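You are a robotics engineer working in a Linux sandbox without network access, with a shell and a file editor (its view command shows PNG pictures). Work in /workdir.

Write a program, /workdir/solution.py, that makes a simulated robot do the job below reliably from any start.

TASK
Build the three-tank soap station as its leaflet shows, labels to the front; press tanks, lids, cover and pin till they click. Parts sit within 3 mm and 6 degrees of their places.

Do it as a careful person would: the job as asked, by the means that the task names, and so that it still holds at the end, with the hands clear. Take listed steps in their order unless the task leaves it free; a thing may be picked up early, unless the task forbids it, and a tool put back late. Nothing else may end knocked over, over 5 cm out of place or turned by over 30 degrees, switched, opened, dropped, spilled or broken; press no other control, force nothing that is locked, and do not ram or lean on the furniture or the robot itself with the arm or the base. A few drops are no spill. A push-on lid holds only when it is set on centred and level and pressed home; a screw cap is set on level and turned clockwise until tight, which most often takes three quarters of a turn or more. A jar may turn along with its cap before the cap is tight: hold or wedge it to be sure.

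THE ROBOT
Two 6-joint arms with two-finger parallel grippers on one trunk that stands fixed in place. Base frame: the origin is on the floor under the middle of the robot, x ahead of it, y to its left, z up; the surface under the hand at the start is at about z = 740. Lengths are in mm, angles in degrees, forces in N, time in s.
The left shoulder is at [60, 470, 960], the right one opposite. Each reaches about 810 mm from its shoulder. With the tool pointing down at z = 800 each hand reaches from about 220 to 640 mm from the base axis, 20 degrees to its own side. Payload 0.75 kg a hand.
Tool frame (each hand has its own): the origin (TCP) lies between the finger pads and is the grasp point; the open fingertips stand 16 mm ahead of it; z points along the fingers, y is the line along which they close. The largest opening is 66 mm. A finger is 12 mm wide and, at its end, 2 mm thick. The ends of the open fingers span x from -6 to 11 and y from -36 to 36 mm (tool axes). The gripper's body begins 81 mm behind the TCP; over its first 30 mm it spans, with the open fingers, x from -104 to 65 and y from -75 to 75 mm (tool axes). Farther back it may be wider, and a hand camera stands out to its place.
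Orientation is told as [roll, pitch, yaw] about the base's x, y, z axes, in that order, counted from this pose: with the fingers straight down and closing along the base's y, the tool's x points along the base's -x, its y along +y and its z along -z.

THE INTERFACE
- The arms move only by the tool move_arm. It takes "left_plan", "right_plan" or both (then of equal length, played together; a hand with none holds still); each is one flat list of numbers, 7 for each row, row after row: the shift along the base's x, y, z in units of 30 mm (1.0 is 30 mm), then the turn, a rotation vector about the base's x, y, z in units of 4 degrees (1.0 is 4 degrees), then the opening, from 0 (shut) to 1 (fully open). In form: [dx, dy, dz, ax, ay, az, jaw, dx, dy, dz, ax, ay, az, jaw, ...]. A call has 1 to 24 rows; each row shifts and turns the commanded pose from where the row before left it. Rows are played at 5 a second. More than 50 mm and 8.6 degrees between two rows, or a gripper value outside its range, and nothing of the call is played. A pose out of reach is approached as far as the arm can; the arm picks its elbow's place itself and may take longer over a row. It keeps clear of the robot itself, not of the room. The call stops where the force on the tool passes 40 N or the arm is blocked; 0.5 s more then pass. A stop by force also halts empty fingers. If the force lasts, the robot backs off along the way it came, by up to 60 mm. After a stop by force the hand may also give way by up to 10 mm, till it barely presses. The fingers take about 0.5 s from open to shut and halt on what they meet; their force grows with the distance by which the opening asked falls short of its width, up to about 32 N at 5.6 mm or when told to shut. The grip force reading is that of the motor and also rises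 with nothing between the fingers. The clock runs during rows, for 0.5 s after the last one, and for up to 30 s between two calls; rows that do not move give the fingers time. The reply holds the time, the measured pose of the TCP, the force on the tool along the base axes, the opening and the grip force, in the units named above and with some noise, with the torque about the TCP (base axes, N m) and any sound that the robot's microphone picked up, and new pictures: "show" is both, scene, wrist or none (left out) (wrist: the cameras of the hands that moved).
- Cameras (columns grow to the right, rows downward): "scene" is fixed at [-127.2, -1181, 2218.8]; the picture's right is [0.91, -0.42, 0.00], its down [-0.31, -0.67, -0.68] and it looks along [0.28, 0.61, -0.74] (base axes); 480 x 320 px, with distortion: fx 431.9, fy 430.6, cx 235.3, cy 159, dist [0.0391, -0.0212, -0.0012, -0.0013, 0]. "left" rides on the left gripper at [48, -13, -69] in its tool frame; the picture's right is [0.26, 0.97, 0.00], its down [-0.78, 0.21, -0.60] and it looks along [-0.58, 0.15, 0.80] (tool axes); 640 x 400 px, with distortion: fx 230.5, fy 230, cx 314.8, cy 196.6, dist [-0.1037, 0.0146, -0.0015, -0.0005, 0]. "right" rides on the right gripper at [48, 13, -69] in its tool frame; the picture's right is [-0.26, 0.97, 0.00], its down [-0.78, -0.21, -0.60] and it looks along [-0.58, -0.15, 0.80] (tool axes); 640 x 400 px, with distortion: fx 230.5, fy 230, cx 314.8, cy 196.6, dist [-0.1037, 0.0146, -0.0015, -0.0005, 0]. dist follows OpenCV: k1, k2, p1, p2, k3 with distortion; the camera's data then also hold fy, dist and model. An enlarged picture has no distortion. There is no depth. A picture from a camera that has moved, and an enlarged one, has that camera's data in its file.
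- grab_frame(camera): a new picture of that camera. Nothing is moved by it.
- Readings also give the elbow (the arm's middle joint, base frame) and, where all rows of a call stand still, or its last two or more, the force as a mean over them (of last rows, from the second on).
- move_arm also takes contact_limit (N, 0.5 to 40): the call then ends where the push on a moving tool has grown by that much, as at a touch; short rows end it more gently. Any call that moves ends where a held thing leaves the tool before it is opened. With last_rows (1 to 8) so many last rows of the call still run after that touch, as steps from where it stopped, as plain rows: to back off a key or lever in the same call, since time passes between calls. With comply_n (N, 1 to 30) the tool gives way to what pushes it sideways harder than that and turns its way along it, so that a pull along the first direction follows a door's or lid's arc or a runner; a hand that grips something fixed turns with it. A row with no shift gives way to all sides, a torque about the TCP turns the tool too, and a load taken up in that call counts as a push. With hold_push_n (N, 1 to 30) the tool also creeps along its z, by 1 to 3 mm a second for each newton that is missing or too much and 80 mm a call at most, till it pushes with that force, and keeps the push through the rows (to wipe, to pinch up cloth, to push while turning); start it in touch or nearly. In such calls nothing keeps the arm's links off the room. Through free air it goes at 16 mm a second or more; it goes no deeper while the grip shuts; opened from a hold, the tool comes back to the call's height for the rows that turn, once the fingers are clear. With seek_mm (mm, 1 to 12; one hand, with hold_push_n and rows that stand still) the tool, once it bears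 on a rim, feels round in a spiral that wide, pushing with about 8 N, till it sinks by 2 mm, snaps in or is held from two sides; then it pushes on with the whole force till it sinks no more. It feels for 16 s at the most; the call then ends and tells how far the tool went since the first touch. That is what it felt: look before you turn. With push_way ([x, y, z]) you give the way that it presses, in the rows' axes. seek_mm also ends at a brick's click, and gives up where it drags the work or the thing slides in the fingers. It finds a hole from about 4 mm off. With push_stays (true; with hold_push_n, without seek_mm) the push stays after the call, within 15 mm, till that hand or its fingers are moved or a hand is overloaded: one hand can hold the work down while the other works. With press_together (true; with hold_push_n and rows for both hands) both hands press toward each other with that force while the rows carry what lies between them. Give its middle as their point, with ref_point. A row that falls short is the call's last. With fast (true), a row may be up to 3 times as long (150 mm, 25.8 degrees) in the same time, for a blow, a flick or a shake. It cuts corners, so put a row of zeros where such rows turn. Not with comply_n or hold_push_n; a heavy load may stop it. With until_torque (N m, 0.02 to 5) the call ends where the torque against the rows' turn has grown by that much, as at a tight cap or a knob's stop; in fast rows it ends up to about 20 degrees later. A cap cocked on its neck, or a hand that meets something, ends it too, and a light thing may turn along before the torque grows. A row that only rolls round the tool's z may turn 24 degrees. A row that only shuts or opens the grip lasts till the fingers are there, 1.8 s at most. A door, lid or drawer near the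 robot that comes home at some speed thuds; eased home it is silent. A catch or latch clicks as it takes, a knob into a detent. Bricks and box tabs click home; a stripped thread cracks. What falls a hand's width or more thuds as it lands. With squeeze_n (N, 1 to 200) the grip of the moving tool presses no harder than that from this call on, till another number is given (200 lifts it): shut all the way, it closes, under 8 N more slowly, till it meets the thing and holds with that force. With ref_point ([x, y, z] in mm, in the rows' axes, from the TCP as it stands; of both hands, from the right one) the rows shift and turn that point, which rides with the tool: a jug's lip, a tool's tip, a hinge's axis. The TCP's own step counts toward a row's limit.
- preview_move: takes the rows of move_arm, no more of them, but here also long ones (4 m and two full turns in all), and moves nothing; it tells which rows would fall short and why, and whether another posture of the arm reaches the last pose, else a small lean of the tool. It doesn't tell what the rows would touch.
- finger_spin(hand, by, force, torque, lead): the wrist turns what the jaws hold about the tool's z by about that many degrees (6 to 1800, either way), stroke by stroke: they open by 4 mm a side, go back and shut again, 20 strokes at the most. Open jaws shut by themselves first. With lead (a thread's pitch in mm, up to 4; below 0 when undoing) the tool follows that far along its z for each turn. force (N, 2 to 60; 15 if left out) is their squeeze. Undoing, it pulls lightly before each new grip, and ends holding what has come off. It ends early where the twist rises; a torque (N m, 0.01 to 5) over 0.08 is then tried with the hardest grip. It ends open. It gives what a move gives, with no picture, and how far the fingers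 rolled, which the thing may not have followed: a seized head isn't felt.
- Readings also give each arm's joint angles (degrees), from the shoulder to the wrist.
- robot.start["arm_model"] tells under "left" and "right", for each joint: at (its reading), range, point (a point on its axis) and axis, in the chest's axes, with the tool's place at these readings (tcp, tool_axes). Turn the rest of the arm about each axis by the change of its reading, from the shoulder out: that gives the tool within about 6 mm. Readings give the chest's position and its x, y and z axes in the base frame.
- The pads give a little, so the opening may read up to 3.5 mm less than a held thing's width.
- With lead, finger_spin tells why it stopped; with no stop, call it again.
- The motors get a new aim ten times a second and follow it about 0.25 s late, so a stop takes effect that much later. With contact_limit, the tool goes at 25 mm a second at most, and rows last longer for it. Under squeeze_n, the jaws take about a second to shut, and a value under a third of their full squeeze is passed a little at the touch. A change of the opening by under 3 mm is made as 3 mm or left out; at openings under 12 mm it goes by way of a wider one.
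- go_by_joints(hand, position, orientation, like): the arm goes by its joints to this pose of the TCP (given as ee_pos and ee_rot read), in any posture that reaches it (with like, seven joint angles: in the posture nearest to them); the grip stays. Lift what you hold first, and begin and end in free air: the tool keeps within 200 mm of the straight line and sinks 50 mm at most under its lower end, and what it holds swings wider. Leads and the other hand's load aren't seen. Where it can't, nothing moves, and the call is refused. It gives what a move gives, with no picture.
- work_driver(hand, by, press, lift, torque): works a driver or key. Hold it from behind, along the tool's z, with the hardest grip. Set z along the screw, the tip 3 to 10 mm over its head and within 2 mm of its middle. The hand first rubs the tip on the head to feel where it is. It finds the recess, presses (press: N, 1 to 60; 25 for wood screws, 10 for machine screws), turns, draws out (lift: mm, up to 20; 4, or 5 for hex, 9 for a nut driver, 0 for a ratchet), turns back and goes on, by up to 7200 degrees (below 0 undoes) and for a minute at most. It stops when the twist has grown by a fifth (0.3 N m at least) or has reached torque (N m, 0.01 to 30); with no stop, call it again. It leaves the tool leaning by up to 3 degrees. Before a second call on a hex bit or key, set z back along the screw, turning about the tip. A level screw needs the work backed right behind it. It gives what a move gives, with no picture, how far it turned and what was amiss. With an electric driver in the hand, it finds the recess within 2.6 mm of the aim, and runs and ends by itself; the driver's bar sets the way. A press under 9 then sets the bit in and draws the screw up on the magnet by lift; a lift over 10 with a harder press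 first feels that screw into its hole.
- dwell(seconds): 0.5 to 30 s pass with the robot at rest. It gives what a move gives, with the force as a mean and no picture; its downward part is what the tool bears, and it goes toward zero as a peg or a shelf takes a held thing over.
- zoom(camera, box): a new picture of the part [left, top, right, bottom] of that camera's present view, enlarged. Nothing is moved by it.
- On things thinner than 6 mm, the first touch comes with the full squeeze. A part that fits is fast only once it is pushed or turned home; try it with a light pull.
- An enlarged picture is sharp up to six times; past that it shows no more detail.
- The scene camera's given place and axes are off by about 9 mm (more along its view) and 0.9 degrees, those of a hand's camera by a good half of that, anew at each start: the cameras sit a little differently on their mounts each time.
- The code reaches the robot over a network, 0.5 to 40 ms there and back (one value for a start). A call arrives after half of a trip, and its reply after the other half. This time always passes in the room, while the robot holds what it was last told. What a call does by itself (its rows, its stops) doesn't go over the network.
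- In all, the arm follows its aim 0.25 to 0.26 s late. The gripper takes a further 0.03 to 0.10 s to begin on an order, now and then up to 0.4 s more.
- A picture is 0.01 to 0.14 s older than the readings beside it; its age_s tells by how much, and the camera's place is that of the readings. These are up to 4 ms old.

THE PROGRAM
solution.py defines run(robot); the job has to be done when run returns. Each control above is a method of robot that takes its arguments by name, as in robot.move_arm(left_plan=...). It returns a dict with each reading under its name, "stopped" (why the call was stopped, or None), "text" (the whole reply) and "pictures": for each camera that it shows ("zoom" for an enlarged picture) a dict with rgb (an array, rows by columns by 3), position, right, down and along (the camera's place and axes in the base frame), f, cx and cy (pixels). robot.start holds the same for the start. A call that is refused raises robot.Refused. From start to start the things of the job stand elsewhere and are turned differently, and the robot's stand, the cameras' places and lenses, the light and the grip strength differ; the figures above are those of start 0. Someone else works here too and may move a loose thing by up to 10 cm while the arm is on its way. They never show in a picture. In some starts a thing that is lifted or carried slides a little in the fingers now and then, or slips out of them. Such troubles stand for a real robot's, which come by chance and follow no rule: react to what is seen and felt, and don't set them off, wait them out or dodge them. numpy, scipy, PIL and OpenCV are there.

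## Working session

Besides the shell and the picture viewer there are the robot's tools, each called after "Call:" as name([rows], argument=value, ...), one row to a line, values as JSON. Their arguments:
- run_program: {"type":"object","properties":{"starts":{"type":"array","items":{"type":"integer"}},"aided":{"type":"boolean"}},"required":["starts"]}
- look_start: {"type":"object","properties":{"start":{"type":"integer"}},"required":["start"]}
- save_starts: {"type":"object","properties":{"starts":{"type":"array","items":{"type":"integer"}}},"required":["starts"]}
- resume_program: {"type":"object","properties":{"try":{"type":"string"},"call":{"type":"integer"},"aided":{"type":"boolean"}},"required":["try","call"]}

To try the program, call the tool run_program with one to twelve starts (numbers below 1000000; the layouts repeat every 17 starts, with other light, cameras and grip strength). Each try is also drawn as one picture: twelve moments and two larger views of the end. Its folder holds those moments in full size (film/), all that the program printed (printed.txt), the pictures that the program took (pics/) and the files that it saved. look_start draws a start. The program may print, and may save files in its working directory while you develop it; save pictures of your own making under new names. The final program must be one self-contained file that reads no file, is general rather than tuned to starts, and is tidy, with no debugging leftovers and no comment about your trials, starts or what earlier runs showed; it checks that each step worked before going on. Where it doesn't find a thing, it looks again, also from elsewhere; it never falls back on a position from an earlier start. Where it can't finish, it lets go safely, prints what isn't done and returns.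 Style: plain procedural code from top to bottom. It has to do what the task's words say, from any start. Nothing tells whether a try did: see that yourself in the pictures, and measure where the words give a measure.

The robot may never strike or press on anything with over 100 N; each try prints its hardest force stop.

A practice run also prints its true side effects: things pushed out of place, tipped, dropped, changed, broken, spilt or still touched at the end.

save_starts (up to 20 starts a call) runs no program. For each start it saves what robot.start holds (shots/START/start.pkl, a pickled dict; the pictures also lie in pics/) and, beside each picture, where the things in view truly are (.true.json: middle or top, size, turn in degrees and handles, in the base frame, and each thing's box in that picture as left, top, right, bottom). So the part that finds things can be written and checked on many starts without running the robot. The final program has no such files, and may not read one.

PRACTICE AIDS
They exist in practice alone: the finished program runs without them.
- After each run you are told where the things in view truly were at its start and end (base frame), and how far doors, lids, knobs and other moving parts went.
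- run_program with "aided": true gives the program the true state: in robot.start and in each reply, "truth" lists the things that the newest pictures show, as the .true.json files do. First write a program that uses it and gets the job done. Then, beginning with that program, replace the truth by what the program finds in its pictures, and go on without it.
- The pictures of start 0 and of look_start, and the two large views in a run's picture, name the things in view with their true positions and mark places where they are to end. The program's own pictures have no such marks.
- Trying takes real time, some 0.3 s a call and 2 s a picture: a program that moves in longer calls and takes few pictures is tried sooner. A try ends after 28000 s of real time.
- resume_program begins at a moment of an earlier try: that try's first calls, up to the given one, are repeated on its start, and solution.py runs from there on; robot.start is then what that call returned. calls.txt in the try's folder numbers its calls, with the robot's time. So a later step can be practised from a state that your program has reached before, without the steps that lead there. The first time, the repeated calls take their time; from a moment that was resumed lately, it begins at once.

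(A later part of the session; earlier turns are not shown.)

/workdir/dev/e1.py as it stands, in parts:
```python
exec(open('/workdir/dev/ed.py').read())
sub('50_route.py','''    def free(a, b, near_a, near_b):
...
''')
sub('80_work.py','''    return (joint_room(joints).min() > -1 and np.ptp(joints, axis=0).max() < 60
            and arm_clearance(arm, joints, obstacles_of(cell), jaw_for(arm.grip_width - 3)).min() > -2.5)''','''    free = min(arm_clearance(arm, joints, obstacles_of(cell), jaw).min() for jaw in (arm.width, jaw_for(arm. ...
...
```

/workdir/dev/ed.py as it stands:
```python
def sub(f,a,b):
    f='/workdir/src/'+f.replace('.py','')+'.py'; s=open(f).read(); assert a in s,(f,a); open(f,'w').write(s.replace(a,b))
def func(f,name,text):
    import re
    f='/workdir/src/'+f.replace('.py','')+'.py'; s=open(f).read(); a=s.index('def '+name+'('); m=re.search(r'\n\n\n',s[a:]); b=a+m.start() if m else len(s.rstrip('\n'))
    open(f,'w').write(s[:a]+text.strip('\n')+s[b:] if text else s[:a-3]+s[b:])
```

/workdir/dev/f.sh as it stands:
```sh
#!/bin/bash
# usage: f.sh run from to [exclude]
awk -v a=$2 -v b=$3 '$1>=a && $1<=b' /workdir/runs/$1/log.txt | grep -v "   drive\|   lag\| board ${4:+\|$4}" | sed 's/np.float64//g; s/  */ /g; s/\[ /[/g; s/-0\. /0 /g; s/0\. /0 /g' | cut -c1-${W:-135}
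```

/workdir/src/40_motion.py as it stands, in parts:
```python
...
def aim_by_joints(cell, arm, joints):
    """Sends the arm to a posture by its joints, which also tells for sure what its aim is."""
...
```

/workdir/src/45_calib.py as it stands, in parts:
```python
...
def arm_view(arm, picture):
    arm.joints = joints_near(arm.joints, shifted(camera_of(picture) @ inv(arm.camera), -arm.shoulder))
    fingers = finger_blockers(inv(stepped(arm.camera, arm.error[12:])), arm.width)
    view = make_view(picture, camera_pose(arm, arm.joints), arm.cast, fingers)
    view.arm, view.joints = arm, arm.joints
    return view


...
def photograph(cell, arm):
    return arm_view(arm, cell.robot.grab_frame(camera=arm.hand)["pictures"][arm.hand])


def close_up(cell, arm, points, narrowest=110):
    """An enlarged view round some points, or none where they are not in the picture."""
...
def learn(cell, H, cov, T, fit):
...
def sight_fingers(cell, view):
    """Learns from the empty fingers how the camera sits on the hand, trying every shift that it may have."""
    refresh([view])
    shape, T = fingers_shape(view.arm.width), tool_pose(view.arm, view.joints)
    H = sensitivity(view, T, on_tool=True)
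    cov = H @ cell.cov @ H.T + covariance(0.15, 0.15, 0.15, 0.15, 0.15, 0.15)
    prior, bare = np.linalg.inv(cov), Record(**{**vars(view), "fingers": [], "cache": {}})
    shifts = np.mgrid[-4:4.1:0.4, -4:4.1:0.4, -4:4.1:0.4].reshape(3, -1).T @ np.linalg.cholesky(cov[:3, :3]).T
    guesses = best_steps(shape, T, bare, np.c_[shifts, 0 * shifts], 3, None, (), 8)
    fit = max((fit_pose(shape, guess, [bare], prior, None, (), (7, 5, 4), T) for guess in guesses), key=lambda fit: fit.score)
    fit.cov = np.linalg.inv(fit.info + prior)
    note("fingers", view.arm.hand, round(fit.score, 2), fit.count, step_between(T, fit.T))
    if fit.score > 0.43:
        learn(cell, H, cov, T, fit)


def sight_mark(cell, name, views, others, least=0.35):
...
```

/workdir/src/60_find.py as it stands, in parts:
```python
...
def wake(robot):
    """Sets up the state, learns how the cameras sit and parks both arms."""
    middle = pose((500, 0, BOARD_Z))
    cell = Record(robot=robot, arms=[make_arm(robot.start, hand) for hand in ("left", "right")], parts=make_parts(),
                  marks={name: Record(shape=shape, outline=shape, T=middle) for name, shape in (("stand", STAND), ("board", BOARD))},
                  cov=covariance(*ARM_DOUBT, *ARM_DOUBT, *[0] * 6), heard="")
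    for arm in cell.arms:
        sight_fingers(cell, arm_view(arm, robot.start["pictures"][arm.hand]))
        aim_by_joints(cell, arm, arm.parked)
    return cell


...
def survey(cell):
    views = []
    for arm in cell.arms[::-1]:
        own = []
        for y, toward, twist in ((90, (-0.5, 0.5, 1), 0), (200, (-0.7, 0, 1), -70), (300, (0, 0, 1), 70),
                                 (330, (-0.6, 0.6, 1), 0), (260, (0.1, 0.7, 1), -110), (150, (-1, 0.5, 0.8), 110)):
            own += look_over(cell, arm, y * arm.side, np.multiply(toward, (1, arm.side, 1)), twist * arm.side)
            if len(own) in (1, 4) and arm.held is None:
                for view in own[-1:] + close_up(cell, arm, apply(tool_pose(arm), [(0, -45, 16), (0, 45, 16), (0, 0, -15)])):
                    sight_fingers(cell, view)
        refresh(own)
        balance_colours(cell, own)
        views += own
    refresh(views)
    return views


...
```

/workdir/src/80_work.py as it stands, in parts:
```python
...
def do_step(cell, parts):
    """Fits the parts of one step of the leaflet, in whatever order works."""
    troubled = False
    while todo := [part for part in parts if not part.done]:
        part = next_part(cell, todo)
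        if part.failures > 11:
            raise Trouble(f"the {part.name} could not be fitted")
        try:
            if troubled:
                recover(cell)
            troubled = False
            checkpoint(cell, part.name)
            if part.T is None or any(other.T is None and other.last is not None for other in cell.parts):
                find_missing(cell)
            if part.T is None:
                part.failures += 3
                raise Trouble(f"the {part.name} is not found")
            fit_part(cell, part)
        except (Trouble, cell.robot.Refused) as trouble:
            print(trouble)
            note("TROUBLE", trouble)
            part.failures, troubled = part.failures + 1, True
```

```bash
cd /workdir && python3 - <<'E'
exec(open('/workdir/dev/ed.py').read())
sub('60_find.py','''                for view in own[-1:] + close_up(cell, arm, apply''','''                for view in close_up(cell, arm, apply''')
sub('60_find.py','''        sight_fingers(cell, arm_view(arm, robot.start["pictures"][arm.hand]))
        aim_by_joints(cell, arm, arm.parked)
''','''        sighted = sight_fingers(cell, arm_view(arm, robot.start["pictures"][arm.hand]))
        aim_by_joints(cell, arm, arm.parked)
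        if not sighted:
            sight_fingers(cell, photograph(cell, arm))
''')
sub('45_calib.py','''    if fit.score > 0.43:
        learn(cell, H, cov, T, fit)
''','''    if fit.score > 0.43:
        learn(cell, H, cov, T, fit)
    return fit.score > 0.43
''')
sub('80_work.py','''                part.failures += 3
''','''                part.failures, part.misses = part.failures + 3, []
''')
E
for s in 27 28 29 30 32; do echo "== $s"; awk '/plan drip pan/{p=1} /CHECKPOINT .* pump/{p=0} p' runs/029_start$s/log.txt | grep -v "   lag\| board \|   drive" | tail -12 | sed 's/np.float64//g; s/  */ /g; s/\[ /[/g; s/-0\. /0 /g; s/0\. /0 /g' | cut -c1-130 ; grep "seat drip pan" -A1 runs/029_start$s/log.txt | tail -2| sed 's/np.float64//g; s/  */ /g; s/\[ /[/g; s/-0\. /0 /g; s/0\. /0 /g' | cut -c1-130; done
```

```text
== 27
134 load drip pan 0.53 470 [-0.8 -0.1 -0.4 0.1 -0.4 0.1] 0.52 [-0.9 0.1 -0.4 0.3 -0.4 0.2] 
134 truth drip pan [-2.9 0.9 0.2] tilt 1.3 2 yaw 0.4 off 0
140 stand right 0.62 571 [0.4 0.2 1.3 0.1 -0.2 0 ] [0.5 0.6 0.5 0.1 0.1 0.1]
140 load drip pan 0.56 945 [-0.8 0.1 -0.2 0.2 -0.2 0.2] 0.59 [12.1 0.5 7.1 -0.1 24.1 0 ] 
140 truth drip pan [-1.8 -1.3 -1.3] tilt 0.4 0 yaw 0.3 off 0
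143 stand right 0.52 486 [-0.2 0.1 -0.1 0 0 0.1] [0.5 0.5 0.5 0.1 0.1 0.1]
143 load drip pan 0.6 943 [-0.7 0 -0.3 0.3 -0.3 0.2] 0.6 [-0.8 0.2 -0.3 0.5 -0.2 0.3] 
143 truth drip pan [-2.2 -0.7 -1. ] tilt 0.3 0 yaw 0.4 off 0
150 push 0.0 [1.3 -0.2 -0.7 -0.1 0.2 0 ] [-3.7 -3.1 1. ] 29.0
159 stand right 0.48 1709 [-1.2 0.9 -0.2 0.1 0 -0.1] [1.1 1.1 0.5 0.1 0.1 0.4]
159 seat drip pan 0.54 2264 668 [1.3 0 -2.5 0 -0.2 0.1] [-2. -0.5 1.5]
159 truth drip pan [0.7 0.4 -1. ] tilt 0.2 0 yaw 0.3 off [-3.9 -0.1 0 ]
998 seat drip pan 0.46 1064 231 [0.7 -0.2 -2.7 0 -0.6 -0.1] [-1.7 -0.4 1.4]
998 truth drip pan [0.3 0.3 -1.5] tilt 0.6 0 yaw 0.3 off [-2.7 -0.3 0 ]
== 28
176 load drip pan 0.48 363 [-0.3 0 0.1 0.1 0.3 -0.6] 0.35 [-0.6 -0.6 -4.8 0.1 -5.5 -0.3] 
176 truth drip pan [2.4 0.4 -0.9] tilt 0.3 1 yaw -0.3 off [-0.7 0.9 0 ]
179 stand right 0.55 936 [0.4 0 0.4 0 -0.1 0 ] [0.4 0.5 0.5 0.1 0.1 0.1]
179 load drip pan 0.5 721 [-0.3 -0.1 -0.1 0 0.1 -0.6] 0.37 [-1.7 -0.2 -3.9 0.3 -5.2 -1. ] 
179 truth drip pan [2.2 -0.5 -1.1] tilt 0.3 0 yaw -0.5 off [-0.7 0.9 0 ]
182 stand right 0.51 602 [0.7 0.2 0 0 -0.1 0 ] [0.4 0.5 0.5 0.1 0.1 0.1]
182 load drip pan 0.52 726 [-0.3 -0.1 0.3 -0.1 0.4 -0.6] 0.51 [-0.4 -0.1 0.5 -0.3 0.2 -0.8] 
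182 truth drip pan [1.1 0.1 -1.1] tilt 0.2 0 yaw 0.0 off [-0.6 0.9 0 ]
188 push 0.0 [-0.6 1.4 0.2 -0.1 0 -0.1] [-4.6 -4.3 0.5] 29.1
198 stand right 0.52 2332 [-0.4 0.5 -0.7 0 0 -0.1] [1.1 1.1 0.5 0.1 0.1 0.4]
198 seat drip pan 0.44 2006 404 [1.8 -2.1 -0.9 -0.5 0.3 -0.4] [-1. -0.2 0.8]
198 truth drip pan [0.1 -1.1 0 ] tilt 0.6 0 yaw -0.8 off [-0.8 1.3 0 ]
1313 seat drip pan 0.42 1167 212 [0.6 -2.4 -0.5 -0.7 -0.2 -0.7] [-0.3 -0.1 0.2]
1313 truth drip pan [-1.4 -1.2 -0.3] tilt 0.7 0 yaw -0.8 off [0.3 2. 0 ]
== 29
173 load drip pan 0.5 445 [2. -0.3 5.9 -0.2 4.3 0.1] 0.5 [2. -0.3 6.1 -0.3 4.4 0 ] SLID
173 truth drip pan [2.7 -1.2 -0.5] tilt 4.0 4 yaw 0.1 off [-8.2 -1.1 0 ]
177 stand right 0.47 756 [0.6 0 0.4 0 -0.1 0 ] [0.5 0.5 0.5 0.1 0.1 0.1]
177 load drip pan 0.56 887 [0 -0.2 -0.2 -0.1 -0.1 -0.1] 0.35 [-1.4 -0.3 -3.4 -0.3 -5.9 0.1] 
177 truth drip pan [1.6 -0.1 -0.6] tilt 0.1 0 yaw 0.1 off [-8.2 -1.1 0 ]
180 stand right 0.46 517 [0.3 0.2 0.1 0 0 0 ] [0.5 0.5 0.5 0.1 0.1 0.1]
180 load drip pan 0.53 887 [0.1 -0.1 -0.1 -0.1 0 -0.1] 0.53 [0.1 -0.2 -0.1 -0.1 0 -0.1] 
180 truth drip pan [1.9 -0.1 -1.2] tilt 0.2 0 yaw -0.2 off [-8.1 -1.1 0 ]
185 push 0.0 [-0.8 -0.1 -0.6 -0.1 0 0 ] [-4.8 -4.1 1.1] 29.1
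194 stand right 0.49 2359 [0.1 1.1 0.3 0 -0.1 -0.1] [1.1 1.1 0.5 0.1 0.1 0.4]
194 seat drip pan 0.51 2174 578 [0.6 -0.9 -0.4 -0.5 0.4 -0.7] [-0.4 -0.1 0.3]
194 truth drip pan [-0.4 -0.7 0 ] tilt 0.6 0 yaw -0.9 off [-8.4 -0.3 0 ]
1133 seat drip pan 0.49 1130 282 [2.9 0.6 -2.6 0.1 -0.7 -0.1] [-3.1 -0.7 2.4]
1133 truth drip pan [-0.9 -0.1 -0.4] tilt 0.7 0 yaw -0.1 off [-8.1 -1. 0 ]
== 30
74 load drip pan 0.47 418 [-0.2 0 -0.4 -0.1 -0.2 0 ] 0.47 [-0.2 0 -0.4 -0.2 -0.2 0 ] 
74 truth drip pan [-9.1 8.5 -0.5] tilt 0.1 1 yaw 1.0 off 0
79 stand left 0.51 888 [0.9 0.3 -0.4 0 -0.1 0 ] [0.7 0.7 0.8 0.1 0.1 0.1]
79 load drip pan 0.42 871 [1.7 0.1 4.2 0.1 4.8 0 ] 0.24 [-2.7 2.5 -1.9 -1.1 -7.1 -2.2] 
79 truth drip pan [-6.3 6.6 -2.1] tilt 4.8 5 yaw 0.7 off 0
83 stand left 0.37 486 [0.4 0.2 -0.3 0 0.1 0 ] [0.5 0.5 0.5 0.1 0.1 0.1]
83 load drip pan 0.45 868 [1.6 0.1 4. 0.1 4.7 0 ] 0.45 [1.8 0.3 3.9 0.1 4.9 0 ] SLID
83 truth drip pan [-6.5 7.3 -1.5] tilt 0.1 1 yaw 0.1 off 0
93 push 0.0 [0.2 0.4 -0.3 0.1 -0.2 0 ] [-3.8 6.4 1.2] 29.1
102 stand left 0.48 2305 [0.1 -0.9 1. -0.1 -0.2 0 ] [1.1 1.1 0.5 0.1 0.1 0.4]
102 seat drip pan 0.43 2159 411 [0.9 -0.5 -1.2 0.3 0 0.3] [-1.2 0.4 0.9]
102 truth drip pan [0.1 -0.4 -0.3] tilt 0.3 0 yaw 1.1 off [-8.4 7.6 0 ]
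1068 seat drip pan 0.43 1450 271 [-0.5 -1.3 -1.2 0.2 -0.1 0.2] [-0.5 0.2 0.4]
1068 truth drip pan [1.3 -0.4 -0.8] tilt 0.2 0 yaw 1.0 off [-8.1 6.9 0 ]
== 32
188 load drip pan 0.45 465 [-0.4 0 -0.2 0.2 -0.1 -0.2] 0.22 [-0.2 -1.8 -10.7 2.6 -14.9 1. ] 
188 truth drip pan [2.2 0.7 -0.6] tilt 0.6 0 yaw -0.4 off [-0.1 -4.3 0 ]
192 stand right 0.45 731 [0.6 0.1 0.1 0 0 0 ] [0.4 0.5 0.5 0.1 0.1 0.1]
192 load drip pan 0.52 931 [-0.5 0 -0.3 0.2 -0.5 -0.2] 0.34 [-2. -0.3 -3.7 -0.1 -6.2 -0.4] 
192 truth drip pan [1.4 0.6 -0.4] tilt 0.4 0 yaw -0.4 off [-0.1 -4.3 0 ]
195 stand right 0.47 515 [1.1 0.4 0.3 0 -0.2 0 ] [0.4 0.4 0.5 0.1 0.1 0.1]
195 load drip pan 0.49 930 [-0.4 0 -0.1 0.2 -0.1 -0.2] 0.49 [-0.4 0 -0.1 0.2 -0.2 -0.3] 
195 truth drip pan [0.9 0.7 -0.9] tilt 0.5 1 yaw -0.4 off [0 -4.3 0 ]
200 push 0.0 [0.3 0.3 0.3 0.1 -0.1 0 ] [-6.3 -5. 0.4] 29.1
210 stand right 0.51 2454 [-0.5 0.1 0 0 -0.1 -0.2] [1.1 1.1 0.5 0.1 0.1 0.4]
210 seat drip pan 0.47 2062 476 [3.4 -0.2 -2.4 -0.2 -0.2 0 ] [-3.1 -0.7 2.4]
210 truth drip pan [-0.4 0.2 0 ] tilt 0.3 0 yaw -0.6 off [-0.6 -4.1 0 ]
1062 seat drip pan 0.41 1232 212 [0.6 -2. -0.4 -0.6 0 -0.6] [-0.3 -0.1 0.2]
1062 truth drip pan [-0.4 -0.6 -0.2] tilt 0.6 0 yaw -1.4 off [-0.9 -5.5 0 ]
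```

```bash
cd /workdir && W=150 dev/f.sh 029_start30 878 900 " stand "; echo ...; W=150 dev/f.sh 029_start30 935 950 " stand "; echo ...; awk '/plan lock pin/{p=1} p' runs/029_start30/log.txt | grep -v "   lag\| board \|   drive\| stand " | sed 's/np.float64//g; s/  */ /g; s/\[ /[/g; s/-0\. /0 /g; s/0\. /0 /g' | cut -c1-140 | tail -32 | head -22; echo; W=150 dev/f.sh 029_start32 790 812 " stand "
```

```text
882 load soap lid 0.54 264 [0.7 -0.1 -1.5 0 0.5 0.2] 0.55 [0.7 -0.1 -1.6 -0.1 0.4 0.3] 
882 truth soap lid [-0.5 -1. -0.7] tilt 0.3 0 yaw 0.8 off [-7.6 7.3 0 ]
885 load soap lid 0.56 264 [0.8 -0.1 -1.5 -0.1 0.5 0.2] 0.56 [0.8 -0.1 -1.7 -0.3 0.4 0.3] 
885 truth soap lid [-0.6 0 -0.9] tilt 0.5 0 yaw 0.8 off [-7.6 7.3 0 ]
887 above [-0.8 0.2 -5.3 -0.3 0.5 0.1]
888 HEARD ['heard: pop'] None
888 push 1.5 [0.5 1.1 -2.2 -0.2 0.1 -0.2] [9. 10.5 4.8] 44.8
889 push 2.0 [0.4 -0.7 -2.3 0 0 -0.4] [-6.6 -8.2 2.8] 44.8
890 push 5 [0.6 0.8 -1.8 0.1 0.1 -0.1] [9.6 11. 7.4] 44.8
891 HEARD ['heard: snap'] None
891 push 10 [-0.1 -0.7 -1.8 -0.1 -0.1 -0.2] [-9.3 -10.8 13.9] 44.8
892 push 15 [0.1 -0.5 -1.9 -0.1 -0.1 -0.2] [-0.2 2.3 17.7] 44.8
...
938 at grip [-1.4 -0.9 1.3 0.1 -0.1 -0.2]
939 width 49.0 50.0
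940 push 1.0 [0.8 -0.1 0.3 0 -0.3 0 ] [-0.6 -0.6 -3.8] 49.0
942 load top cover 0.67 249 [0.1 -0.2 -0.6 0.1 0.1 0 ] 0.52 [0.3 -0.9 0.8 0.9 1.7 1.3] 
942 truth top cover [3.2 -0.1 0.9] tilt 0.5 1 yaw 1.0 off [-7.7 6.8 0 ]
943 HEARD ['stopped in row 3 (right hand): the held thing left the tool; the commanded pose is now the measured one'] stopped in row 3 (right hand): t
944 TROUBLE the right arm stopped: stopped in row 3 (right hand): the held thing left the tool; the commanded pose is now the measured one
944 CHECKPOINT top cover
...
1032 width 24.9 26.0
1033 push 1.0 [-1.8 1.7 -1.8 0.2 0.2 -0.1] [0.9 0.3 -3.4] 24.9
1035 load lock pin 0.36 131 [-0.4 -0.2 -0.1 -0.1 0.1 0.3] 0.36 [-0.4 -0.4 0 0 0.8 0.6] 
1035 truth lock pin [-2.1 -1.5 1.4] tilt 100.4 100 yaw 1.4 off [-7.6 6.9 0 ]
1041 load lock pin 0.37 264 [0.5 -0.1 2.6 0 0.9 0 ] 0.36 [0.2 -0.1 3.9 0.3 4. 0 ] 
1041 truth lock pin [-1.3 -0.3 0.5] tilt 2.7 2 yaw 0.4 off [-8. 7. 0.]
1046 load lock pin 0.4 266 [0.7 -0.2 2.3 0 0.4 0.1] 0.4 [0.4 -0.2 3. 0.4 1.1 0.1] 
1046 truth lock pin [-2. 0.3 -0.2] tilt 0.7 1 yaw -0.4 off [-8.1 6.9 0 ]
1048 above [0.3 0.6 -0.3 0.2 0 0.2]
1049 push 1.5 [-0.5 -0.4 -5.1 0.1 0.7 -0.4] [-2.1 6.5 5.4] 24.9
1050 push 4.0 [-0.6 -0.4 -3. 0.3 0.4 -0.3] [0 3.2 9.7] 24.9
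1051 push 2.0 [-0.7 -0.3 -5.9 0.2 0.4 -0.3] [-2.9 6.8 9.8] 24.9
1052 push 5 [-0.6 -0.4 -2.3 0.2 0.3 -0.2] [0.9 -1.5 5.4] 24.9
1053 push 10 [-0.7 -0.3 -1.3 0 0.1 -0.3] [0 2.9 13.5] 24.9
1054 push 15 [-0.4 -0.4 -1.4 0.1 0 -0.2] [-0.8 1.2 18.3] 24.9
1055 HEARD ['heard: snap'] None
1055 push 20 [-0.3 -0.2 2.7 0.1 -0.5 -0.4] [-4. 7. 22.] 24.9
1064 seat lock pin 0.33 250 36 [0.4 -0.1 0.3 -0.7 0.8 1.3] [-0.2 0.1 0.2]
1064 truth lock pin [-0.6 0.3 -0.9] tilt 1.1 4 yaw 1.0 off [-8.4 6.6 0 ]
1064 CHECKPOINT drip pan
1068 seat drip pan 0.43 1450 271 [-0.5 -1.3 -1.2 0.2 -0.1 0.2] [-0.5 0.2 0.4]
1068 truth drip pan [1.3 -0.4 -0.8] tilt 0.2 0 yaw 1.0 off [-8.1 6.9 0 ]

790 above [-0.2 -0.4 0 -0.2 0.3 0 ]
791 push 1.5 [0.2 -0.4 -0.3 0 -0.1 0.1] [10.3 6.3 3.1] 44.7
792 push 2.0 [0 0.2 -3.4 0.2 0.1 0 ] [-9. -5.2 -1.1] 44.7
793 push 5 [0.1 -0.4 1.2 0 -0.1 0 ] [-3.1 -3. 8.4] 44.7
794 push 10 [0 -0.4 -0.2 0.2 -0.1 0.1] [-2.8 -1.6 6.7] 44.7
795 push 15 [0 -0.3 0.2 0.1 0.3 0.1] [5.5 4. 19.4] 44.7
796 HEARD ['heard: snap'] None
796 push 20 [-0.5 -0.6 1.3 0.3 -0.2 -0.1] [0.2 1.2 22. ] 44.7
797 HEARD ['heard: pop'] None
798 push 5 [-0.3 -0.2 -0.3 0.2 -0.1 0.2] [9.5 5.9 5.8] 44.7
799 push 10 [-0.2 -0.2 -0.1 0.1 0.1 0.3] [-0.4 0.6 7. ] 44.7
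800 push 15 [-0.2 -0.5 0.1 0.3 0.1 0.1] [-6.4 -3.3 12.9] 44.7
801 HEARD ['heard: snap'] None
801 push 20 [-0.1 -0.4 1.1 0.2 0.1 0.1] [-4.9 -2.5 17.8] 44.7
```

```bash
cd /workdir && cat src/50_route.py; cat dev/presses.py; python3 dev/presses.py runs/029_start{27,32} | cut -c1-170
```

```text
# ----------------------------------------------------------------------------
# Keeping clear of things: the hand's outline, routes and places to look from
# ----------------------------------------------------------------------------

TABLE_Z, BOARD_Z = 740.0, 750.0
TABLE_FRONT = -229.0        # in the board's frame
ROOM = make_shape([box(0, 1500, -1200, 1200, 600, TABLE_Z), box(-400, 205, -700, 700, 600, 836),
                   box(-60, 165, 370, 570, 600, 1010), box(-60, 165, -570, -370, 600, 1010),
                   box(-400, -80, -200, 200, 600, 1800)], 500)
LEAFLET = make_shape([solid([(x, y, z) for x, z in ((0, -10), (100, 290), (400, 290), (400, -10)) for y in (30, 560)])], 500)
CLOTH = make_shape([box(0, 250, -650, -350, -10, 35)], 500)
SWEEP = np.array([9, 9, 7, 4, 4, 2])        # about how far (mm) a degree of each joint moves the hand
HAND_BODY = surface_points([box(-38, 38, -76, 76, -100, -81), box(-36, 26, -24, 24, -138, -100),
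                            box(-106, -58, -24, 24, -128, -90), box(-58, -36, -20, 20, -135, -112),
                            lathe(0, 0, (36, -138), (38, -225))], 12)
FINGER_POINTS = np.vstack([(p := surface_points(FINGERS[1].solids, spacing))[(low < p[:, 2]) & (p[:, 2] <= high)]
                           for spacing, low, high in ((1.5, 13, 17), (2.5, -8, 13), (7, -90, -8))])


@functools.lru_cache(maxsize=64)
def hand_points(side, opening):
    """The hand's outline in the tool's frame, and the slack that each point needs."""
    finger = FINGER_POINTS + [0, opening / 2, 0]
    points = np.vstack([finger, finger * [1, -1, 1], HAND_BODY, [[48, -13 * side, -69]]])
    slack = np.r_[np.tile(0.04 * np.maximum(-finger[:, 2], 0), 2), np.full(len(HAND_BODY), 4), 19]
    return points, slack


def arm_clearance(arm, joints, obstacles, opening, load=None, enough=15.0):
    """How far the hand, the forearm and the points of a load stay from the obstacles in each posture."""
    T, places, _ = forward(joints + arm.error[:6])
    points, slack = hand_points(arm.side, opening)
    if load is not None:
        points, slack = np.vstack([points, load]), np.r_[slack, np.zeros(len(load))]
    forearm = places[:, 2, None] + np.linspace(0.3, 1, 8)[:, None] * (places[:, 3] - places[:, 2])[:, None]
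    world = np.concatenate([apply(base_pose(arm) @ T, points), apply(base_pose(arm), forearm)], 1)
    return clearance(world, np.r_[slack, np.full(8, 42)], obstacles, enough)


def things_in_sight(cell, *but):
    """Shapes and poses of all that is known to stand about, other than what is named or held."""
    things = [*cell.marks.values(), *cell.parts]
    left_out = [id(thing) for thing in (*but, *(arm.held for arm in cell.arms))]
    return [(thing.shape, thing.T) for thing in things if thing.T is not None and id(thing) not in left_out]


def obstacles_of(cell, *but):
    """All that the arms keep clear of. Leaflet and cloth begin behind the board, and behind any part there."""
    board, obstacles = cell.marks["board"].T, [(ROOM, np.eye(4))]
    corners = np.vstack([(0, 0, 0)] + [apply(inv(board) @ part.T, part.shape.corners[::3])
                                       for part in cell.parts if part.T is not None])
    for shape in (LEAFLET, CLOTH):
        before = corners[(corners[:, 1] > shape.low[1]) & (corners[:, 1] < shape.high[1]), 0]
        obstacles.append((shape, board @ pose((before.max(initial=145) + 20) * EX)))
    return obstacles + things_in_sight(cell, *but)


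def load_points(arm):
    return None if arm.held is None else apply(arm.in_hand, arm.held.kind.points)


def raised(joints, degrees):
    return np.clip(joints + [0, -degrees, 0.4 * degrees, 0, 0, 0], JOINT_LOW, JOINT_HIGH)


def find_route(cell, arm, goal):
    """Postures to pass on a free way to the goal: straight, over the top, or by random detours."""
    obstacles, load, start = obstacles_of(cell), load_points(arm), arm.joints
    width = round(arm.width)
    ends = arm_clearance(arm, np.array([start, goal]), obstacles, width, load, 25.0)

    def free(a, b, near_a, near_b, widening):
        length = np.abs(b - a) @ SWEEP
        count = int(length / 14) + 3
        path, extra = np.linspace(a, b, count), np.linspace(-1.5, widening * length - 1.5, count)
        need = np.minimum(20, np.minimum(near_a + extra, near_b + extra[::-1]))
        return all(np.all(arm_clearance(arm, path[k::4], obstacles, width, load, 25.0) >= need[k::4])
                   for k in range(min(4, count)))

    def tucked(joints):
        return np.r_[joints[0], arm.parked[1:3], joints[3:]]

    rng, routes = np.random.default_rng(2), [[]]
    for degrees in (8, 16, 28):
        routes += [[raised(goal, degrees)], [raised(start, degrees)], [raised(start, degrees), raised(goal, degrees)]]
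    routes += [[raised(start, d), tucked(start), tucked(goal), raised(goal, d)] for d in (20, 8, 0)]
    for _ in range(60):
        first, last = (np.clip(raised(q, 12) + rng.normal(size=6) * 10, JOINT_LOW, JOINT_HIGH) for q in (start, goal))
        routes.append([first, tucked(first), tucked(last), last])
    for widening, route in itertools.product((0.06, 0.02, 0), routes):
        stops, room = [start, *route, goal], [ends[0], *[25] * len(route), ends[1]]
        if all(free(stops[k], stops[k + 1], room[k], room[k + 1], widening) for k in range(len(stops) - 1)):
            return stops
    raise Trouble(f"no free way for the {arm.hand} arm")


def travel(cell, arm, goal, opening=None):
    """Takes an arm to a posture through free air, with the other arm parked. It halts short of the goal to
    learn its lag there. Empty jaws widen only at the goal."""
    other = cell.arms[arm is cell.arms[0]]
    if goal is not arm.parked and np.abs(other.joints - other.parked).max() > 10:
        travel(cell, other, other.parked)
    if opening is not None and opening < arm.opening:
        set_jaw(cell, arm, opening)
    stops, arm.way_back = find_route(cell, arm, goal), []
    last_leg = np.abs(goal - stops[-2]) @ SWEEP
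    halt = goal + (stops[-2] - goal) * min(100 / max(last_leg, 1), 1)
    if goal is not arm.parked and np.abs(halt - arm.joints) @ SWEEP > 100:
        stops[-1:] = [halt] * int(last_leg > 100)
        drive(cell, arm, np.vstack([joint_path(a, b) for a, b in zip(stops, stops[1:])]))
        stops = [halt, goal]
    drive(cell, arm, np.vstack([joint_path(a, b) for a, b in zip(stops, stops[1:])]))
    if opening is not None and opening > arm.opening:
        set_jaw(cell, arm, opening)


def sphere_directions(count):
    z, angle = 1 - (2 * np.arange(count) + 1) / count, np.arange(count) * np.pi * (3 - 5 ** 0.5)
    return np.c_[np.sqrt(1 - z * z) * np.cos(angle), np.sqrt(1 - z * z) * np.sin(angle), z]


def frames_along(z):
    """Rotations whose third axes are these directions."""
    x = unit(np.cross([0.01, 1, 0.02], z))
    return np.stack([x, np.cross(z, x), z], -1)


def look_from(cell, arm, target, toward, distance, but=(), twist=None):
    """Takes the camera to where it sees the target, as nearly from that side as may be. Tells whether it could."""
    sides = sphere_directions(300)
    sides = sides[(sides @ unit(np.array(toward, float)) > 0.6) & (sides[:, 2] > 0.1)]
    blockers = [thing for thing in things_in_sight(cell, *but) if thing[0] is not BOARD]
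    for shape, T in blockers:
        sides = sides[~ray_hits(shape, apply(inv(T), target), apply(inv(T), target + distance * sides))]
    sides = np.repeat(sides, 12, axis=0)
    R = frames_along(-sides) @ turn(EZ, 30.0 * np.arange(len(sides))) @ turn(EX, -22)
    joints = joints_for(arm, pose(target + distance * sides, R) @ inv(stepped(arm.camera, arm.error[12:])))
    cost = 150 * np.arccos(np.clip(sides @ unit(np.array(toward, float)), -1, 1))
    cost += 0.12 * np.abs(joints - arm.joints)[:, 3:].sum(1) if twist is None else np.abs(joints[:, 5] - twist) / 3
    order = [i for i in np.argsort(cost) if joint_room(joints[i]) > 3 and joints[i, 2] > 34]
    for first in range(0, len(order), 20):
        batch = joints[order[first:first + 20]]
        free = arm_clearance(arm, batch, obstacles_of(cell), FULL_WIDTH, load_points(arm), 25.0) > 22
        if free.any():
            travel(cell, arm, batch[free][0], FULL_WIDTH if arm.held is None else None)
            return True
    return False


def blockers_for(cell, arm, *but):
    """What may hide a thing from this hand's camera."""
    held = [] if arm.held is None or any(arm.held is b for b in but) else [(arm.held.shape, tool_pose(arm) @ arm.in_hand)]
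    return held + things_in_sight(cell, *but)


def sight_marks(cell, arm, views):
    return [sight_mark(cell, name, views, blockers_for(cell, arm, mark)) for name, mark in cell.marks.items()]
import re,sys,glob
for f in sys.argv[1:]:
    out=[]; cur=None
    for l in open(f+'/log.txt'):
        w=l.replace('[',' ').replace(']',' ').split()
        if len(w)<2: continue
        if w[1]=='CHECKPOINT': cur=[' '.join(w[2:])]; out.append(cur)
        elif cur is None: continue
        elif w[1]=='above': cur.append('|')
        elif w[1]=='push': cur.append('%s:%.0f'%(w[2].rstrip('0').rstrip('.') if '.' in w[2] else w[2],-float(w[5])))
        elif w[1]=='HEARD' and 'snap' in l: cur.append('SNAP')
        elif w[1]=='seat': cur.append('seat')
    print(f)
    for c in out:
        if any(k in c[0] for k in ('tank','lid','cover','pin')) and '|' in c: print('  ',c[0][:8],' '.join(c[c.index('|'):]))
runs/029_start27
   soap tan | 1.5:-2 2:0 5:0 10:0 15:0 SNAP 20:-1 seat
   lotion t | 1.5:-3 2:0 5:0 10:0 15:0 SNAP 20:-1 seat
   gel tank | 1.5:-2 2:0 5:-0 10:-0 15:-0 SNAP 20:-1 seat
   soap lid | 1.5:-0 2:-0 5:-0 10:-0 SNAP 15:-1 1:1 5:2 10:2 15:2 20:2 24:2 27:2 seat
   lotion l | 1.5:1 2:1 5:1 SNAP 10:-0 15:-0 1:0 5:2 10:2 15:2 20:2 24:2 27:2 seat
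   gel lid | 1.5:-0 2:0 5:0 10:-0 15:-0 20:-0 SNAP 24:-1 1:0 5:2 10:2 15:2 20:2 24:2 27:2 30:2 seat
   top cove | 1.5:-2 2:2 5:2 10:1 15:1 SNAP 20:-0 1:2 5:2 10:2 15:2 20:2 24:2 27:2 30:2 seat
   lock pin | 1.5:3 2:5 5:1 10:1 SNAP 15:-2 seat
runs/029_start32
   soap tan | 1.5:2 1:-4 2:0 5:-0 10:-1 15:-1 SNAP 20:-2 seat
   lotion t | 1.5:-4 2:1 5:1 10:1 15:1 SNAP 20:-0 seat
   gel tank | 1.5:-2 2:1 5:0 10:0 15:0 SNAP 20:-1 seat
   soap lid | 1.5:0 2:3 5:-1 10:0 15:-0 SNAP 20:-1 5:0 10:0 15:-0 SNAP 20:-1 1:1 5:2 10:2 15:2 20:2 24:2 27:2 seat
   lotion l | 1.5:1 2:1 5:1 10:0 SNAP 15:-1 1:1 5:2 10:2 15:2 20:2 24:2 seat
   gel lid | 1.5:-0 2:1 5:0 10:-0 SNAP 15:-2 1:1 5:2 10:2 15:2 20:2 24:2 27:2 seat
   top cove | 1.5:-2 2:2 5:1 SNAP 10:0 15:0 1:3 5:2 10:1 15:2 20:2 24:2 27:2 seat
   lock pin | 1.5:3 2:5 5:2 SNAP 10:-2 15:-0 seat
```

```bash
cd /workdir && awk '$1>=883 && $1<=910' runs/029_start30/log.txt | grep -v "   lag\| board " | sed 's/np.float64//g; s/  */ /g; s/\[ /[/g; s/-0\. /0 /g; s/0\. /0 /g' | cut -c1-150; grep -h "HEARD" runs/02[4-9]*/log.txt | sed "s/^[0-9]* //" | cut -c1-70 | sort | uniq -c | sort -rn | head -20; python3 dev/presses.py runs/029_start30 | cut -c1-170
```

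```text
883 drive 8 [-3.1 0.9 0.6] [-8.9 -10.6 -2.5] [-48 121 -207 2 96 -16] [15 -55 101 47 -46 -12] [15 118 51 12 21 14]
885 stand right 0.48 375 [0.1 0 -0.4 0 0 0 ] [0.5 0.5 0.5 0.1 0.1 0.1]
885 load soap lid 0.56 264 [0.8 -0.1 -1.5 -0.1 0.5 0.2] 0.56 [0.8 -0.1 -1.7 -0.3 0.4 0.3] 
885 truth soap lid [-0.6 0 -0.9] tilt 0.5 0 yaw 0.8 off [-7.6 7.3 0 ]
886 drive 2 [-1.2 2.4 4.1] [-2.3 -2.9 0.6] [0 6 -2 -5 -4 -1] [11 -20 -20 40 -17 -10] [16 119 54 12 23 14]
887 drive 2 [-0.8 0.1 -5.4] [7.7 10.8 9.1] [-1 2 2 -4 2 1] [2 41 15 17 -3 -6] [16 119 54 14 17 13]
887 above [-0.8 0.2 -5.3 -0.3 0.5 0.1]
888 HEARD ['heard: pop'] None
888 push 1.5 [0.5 1.1 -2.2 -0.2 0.1 -0.2] [9. 10.5 4.8] 44.8
889 push 2.0 [0.4 -0.7 -2.3 0 0 -0.4] [-6.6 -8.2 2.8] 44.8
890 push 5 [0.6 0.8 -1.8 0.1 0.1 -0.1] [9.6 11. 7.4] 44.8
891 HEARD ['heard: snap'] None
891 push 10 [-0.1 -0.7 -1.8 -0.1 -0.1 -0.2] [-9.3 -10.8 13.9] 44.8
892 push 15 [0.1 -0.5 -1.9 -0.1 -0.1 -0.2] [-0.2 2.3 17.7] 44.8
895 drive 2 [-0.2 -0.5 -5.8] [8.4 9.9 1.4] [-3 -13 6 -1 7 -1] [-4 33 38 8 -20 -23] [16 119 54 14 17 13]
896 drive 6 [-0.8 -0.4 -1.8] [4.7 4.5 -1. ] [-10 -36 10 1 23 0] [1 -1 30 6 -1 2] [16 131 42 14 21 12]
897 drive 24 [1.2 -1.8 11.1] [4.1 -0.4 3.1] [-594 -705 648 -160 122 -1335] [-10 11 -208 -29 109 30] [16 130 38 14 21 12]
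899 drive 20 [0.1 1.6 -0.6] [-5.4 5.5 -2.4] [-542 581 -503 -26 -55 -139] [16 -49 98 -9 -70 -17] [10 118 38 21 19 21]
900 drive 4 [2.1 -2.9 2.1] [-5.4 6.5 -2.3] [-40 46 -45 -1 3 -8] [-1 58 -133 -13 24 24] [13 123 42 21 19 17]
901 stand left 0.57 964 [0 -0.6 0.1 0 0.1 -0.2] [1.2 1.2 0.5 0.1 0.1 0.4]
903 drive 3 [-0.2 -0.1 -0.4] [7. -7.3 1.7] [2 -6 53 -1 -41 0] [0 3 1 -8 2 17] [13 121 39 21 19 19]
904 push 1.0 [0.7 -0.5 0.4 -0.2 -0.1 0.1] [5. -2.9 4. ] 0.0
905 HEARD ['heard: snap'] None
905 push 5 [0.5 -0.2 -0.2 0 0.1 0 ] [2.1 -1.5 17.9] 0.0
906 push 10 [0.5 -0.2 -1.7 0.1 0.1 0 ] [-3.2 5.1 20 ] 0.0
907 push 15 [0.6 -0.3 -1.7 0.1 0.2 0 ] [3.5 -3.3 21.5] 0.0
908 push 20 [0.6 -0.4 -1.7 0.1 0.2 0 ] [-0.8 0.7 22.1] 0.0
909 push 24 [0.7 -0.3 -1.5 -0.3 0.2 0 ] [-4.5 3.3 20.5] 0.0
910 push 27 [0.5 -0.2 -1.4 -0.1 0.1 -0.1] [1.9 -1.3 33.7] 0.0
    120 HEARD ['heard: snap'] None
     10 HEARD ['heard: pop'] None
      7 HEARD ['heard: snap', 'stops so far: 2, the hardest at 44 N'] None
      4 HEARD ['heard: snap, snap'] None
      3 HEARD ['heard: snap', 'stops so far: 1, the hardest at 42 N'] None
      2 HEARD ['stops so far: 1, the hardest at 42 N', 'stopped in row 2 (righ
      2 HEARD ['heard: snap', 'stops so far: 3, the hardest at 41 N'] None
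      1 HEARD ['stops so far: 3, the hardest at 41 N', 'stopped in row 2 (righ
      1 HEARD ['stops so far: 2, the hardest at 44 N', 'stopped in row 5 (righ
      1 HEARD ['stops so far: 2, the hardest at 44 N', 'stopped in row 1 (righ
      1 HEARD ['stops so far: 2, the hardest at 40 N', 'stopped in row 2 (righ
      1 HEARD ['stops so far: 1, the hardest at 44 N', 'stopped in row 3 (righ
      1 HEARD ['stops so far: 1, the hardest at 40 N', 'stopped in row 2 (righ
      1 HEARD ['stopped in row 3 (right hand): the held thing left the tool; t
      1 HEARD ['heard: thud'] None
      1 HEARD ['heard: thud', 'stopped in row 5 (left hand): the held thing le
      1 HEARD ['heard: thud', 'stopped in row 24 (right hand): the held thing 
      1 HEARD ['heard: snap, snap', 'stops so far: 1, the hardest at 42 N'] No
      1 HEARD ['heard: snap', 'stops so far: 2, the hardest at 40 N'] None
      1 HEARD ['heard: snap', 'stops so far: 1, the hardest at 40 N'] None
runs/029_start30
   lotion t | 1.5:-5 2:1 5:1 10:1 SNAP 15:0 seat
   gel tank | 1.5:-5 2:1 5:1 10:0 SNAP 15:-0 seat
   soap tan | 1.5:-3 2:1 5:0 10:0 15:-0 SNAP 20:-1 seat
   lotion l | 1.5:1 2:1 5:1 10:0 15:0 SNAP 20:-0 1:0 5:2 10:2 15:2 20:2 24:2 27:2 seat
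   gel lid | 1.5:5 4:5 | 1.5:0 2:0 5:0 10:0 15:0 20:-0 SNAP 24:-1 1:1 5:1 10:2 15:2 20:2 24:2 27:2 30:2 seat
   soap lid | 1.5:2 2:2 5:2 SNAP 10:2 15:2 1:-0 SNAP 5:0 10:2 15:2 20:2 24:2 27:1 seat
   top cove | 1.5:-0 2:3 5:2 10:2 15:1 20:2 SNAP 24:1 1:1 5:2 10:2 15:2 20:2 24:2 27:2 30:2 seat
   lock pin | 1.5:5 4:3 2:6 5:2 10:1 15:1 SNAP 20:-3 seat
```

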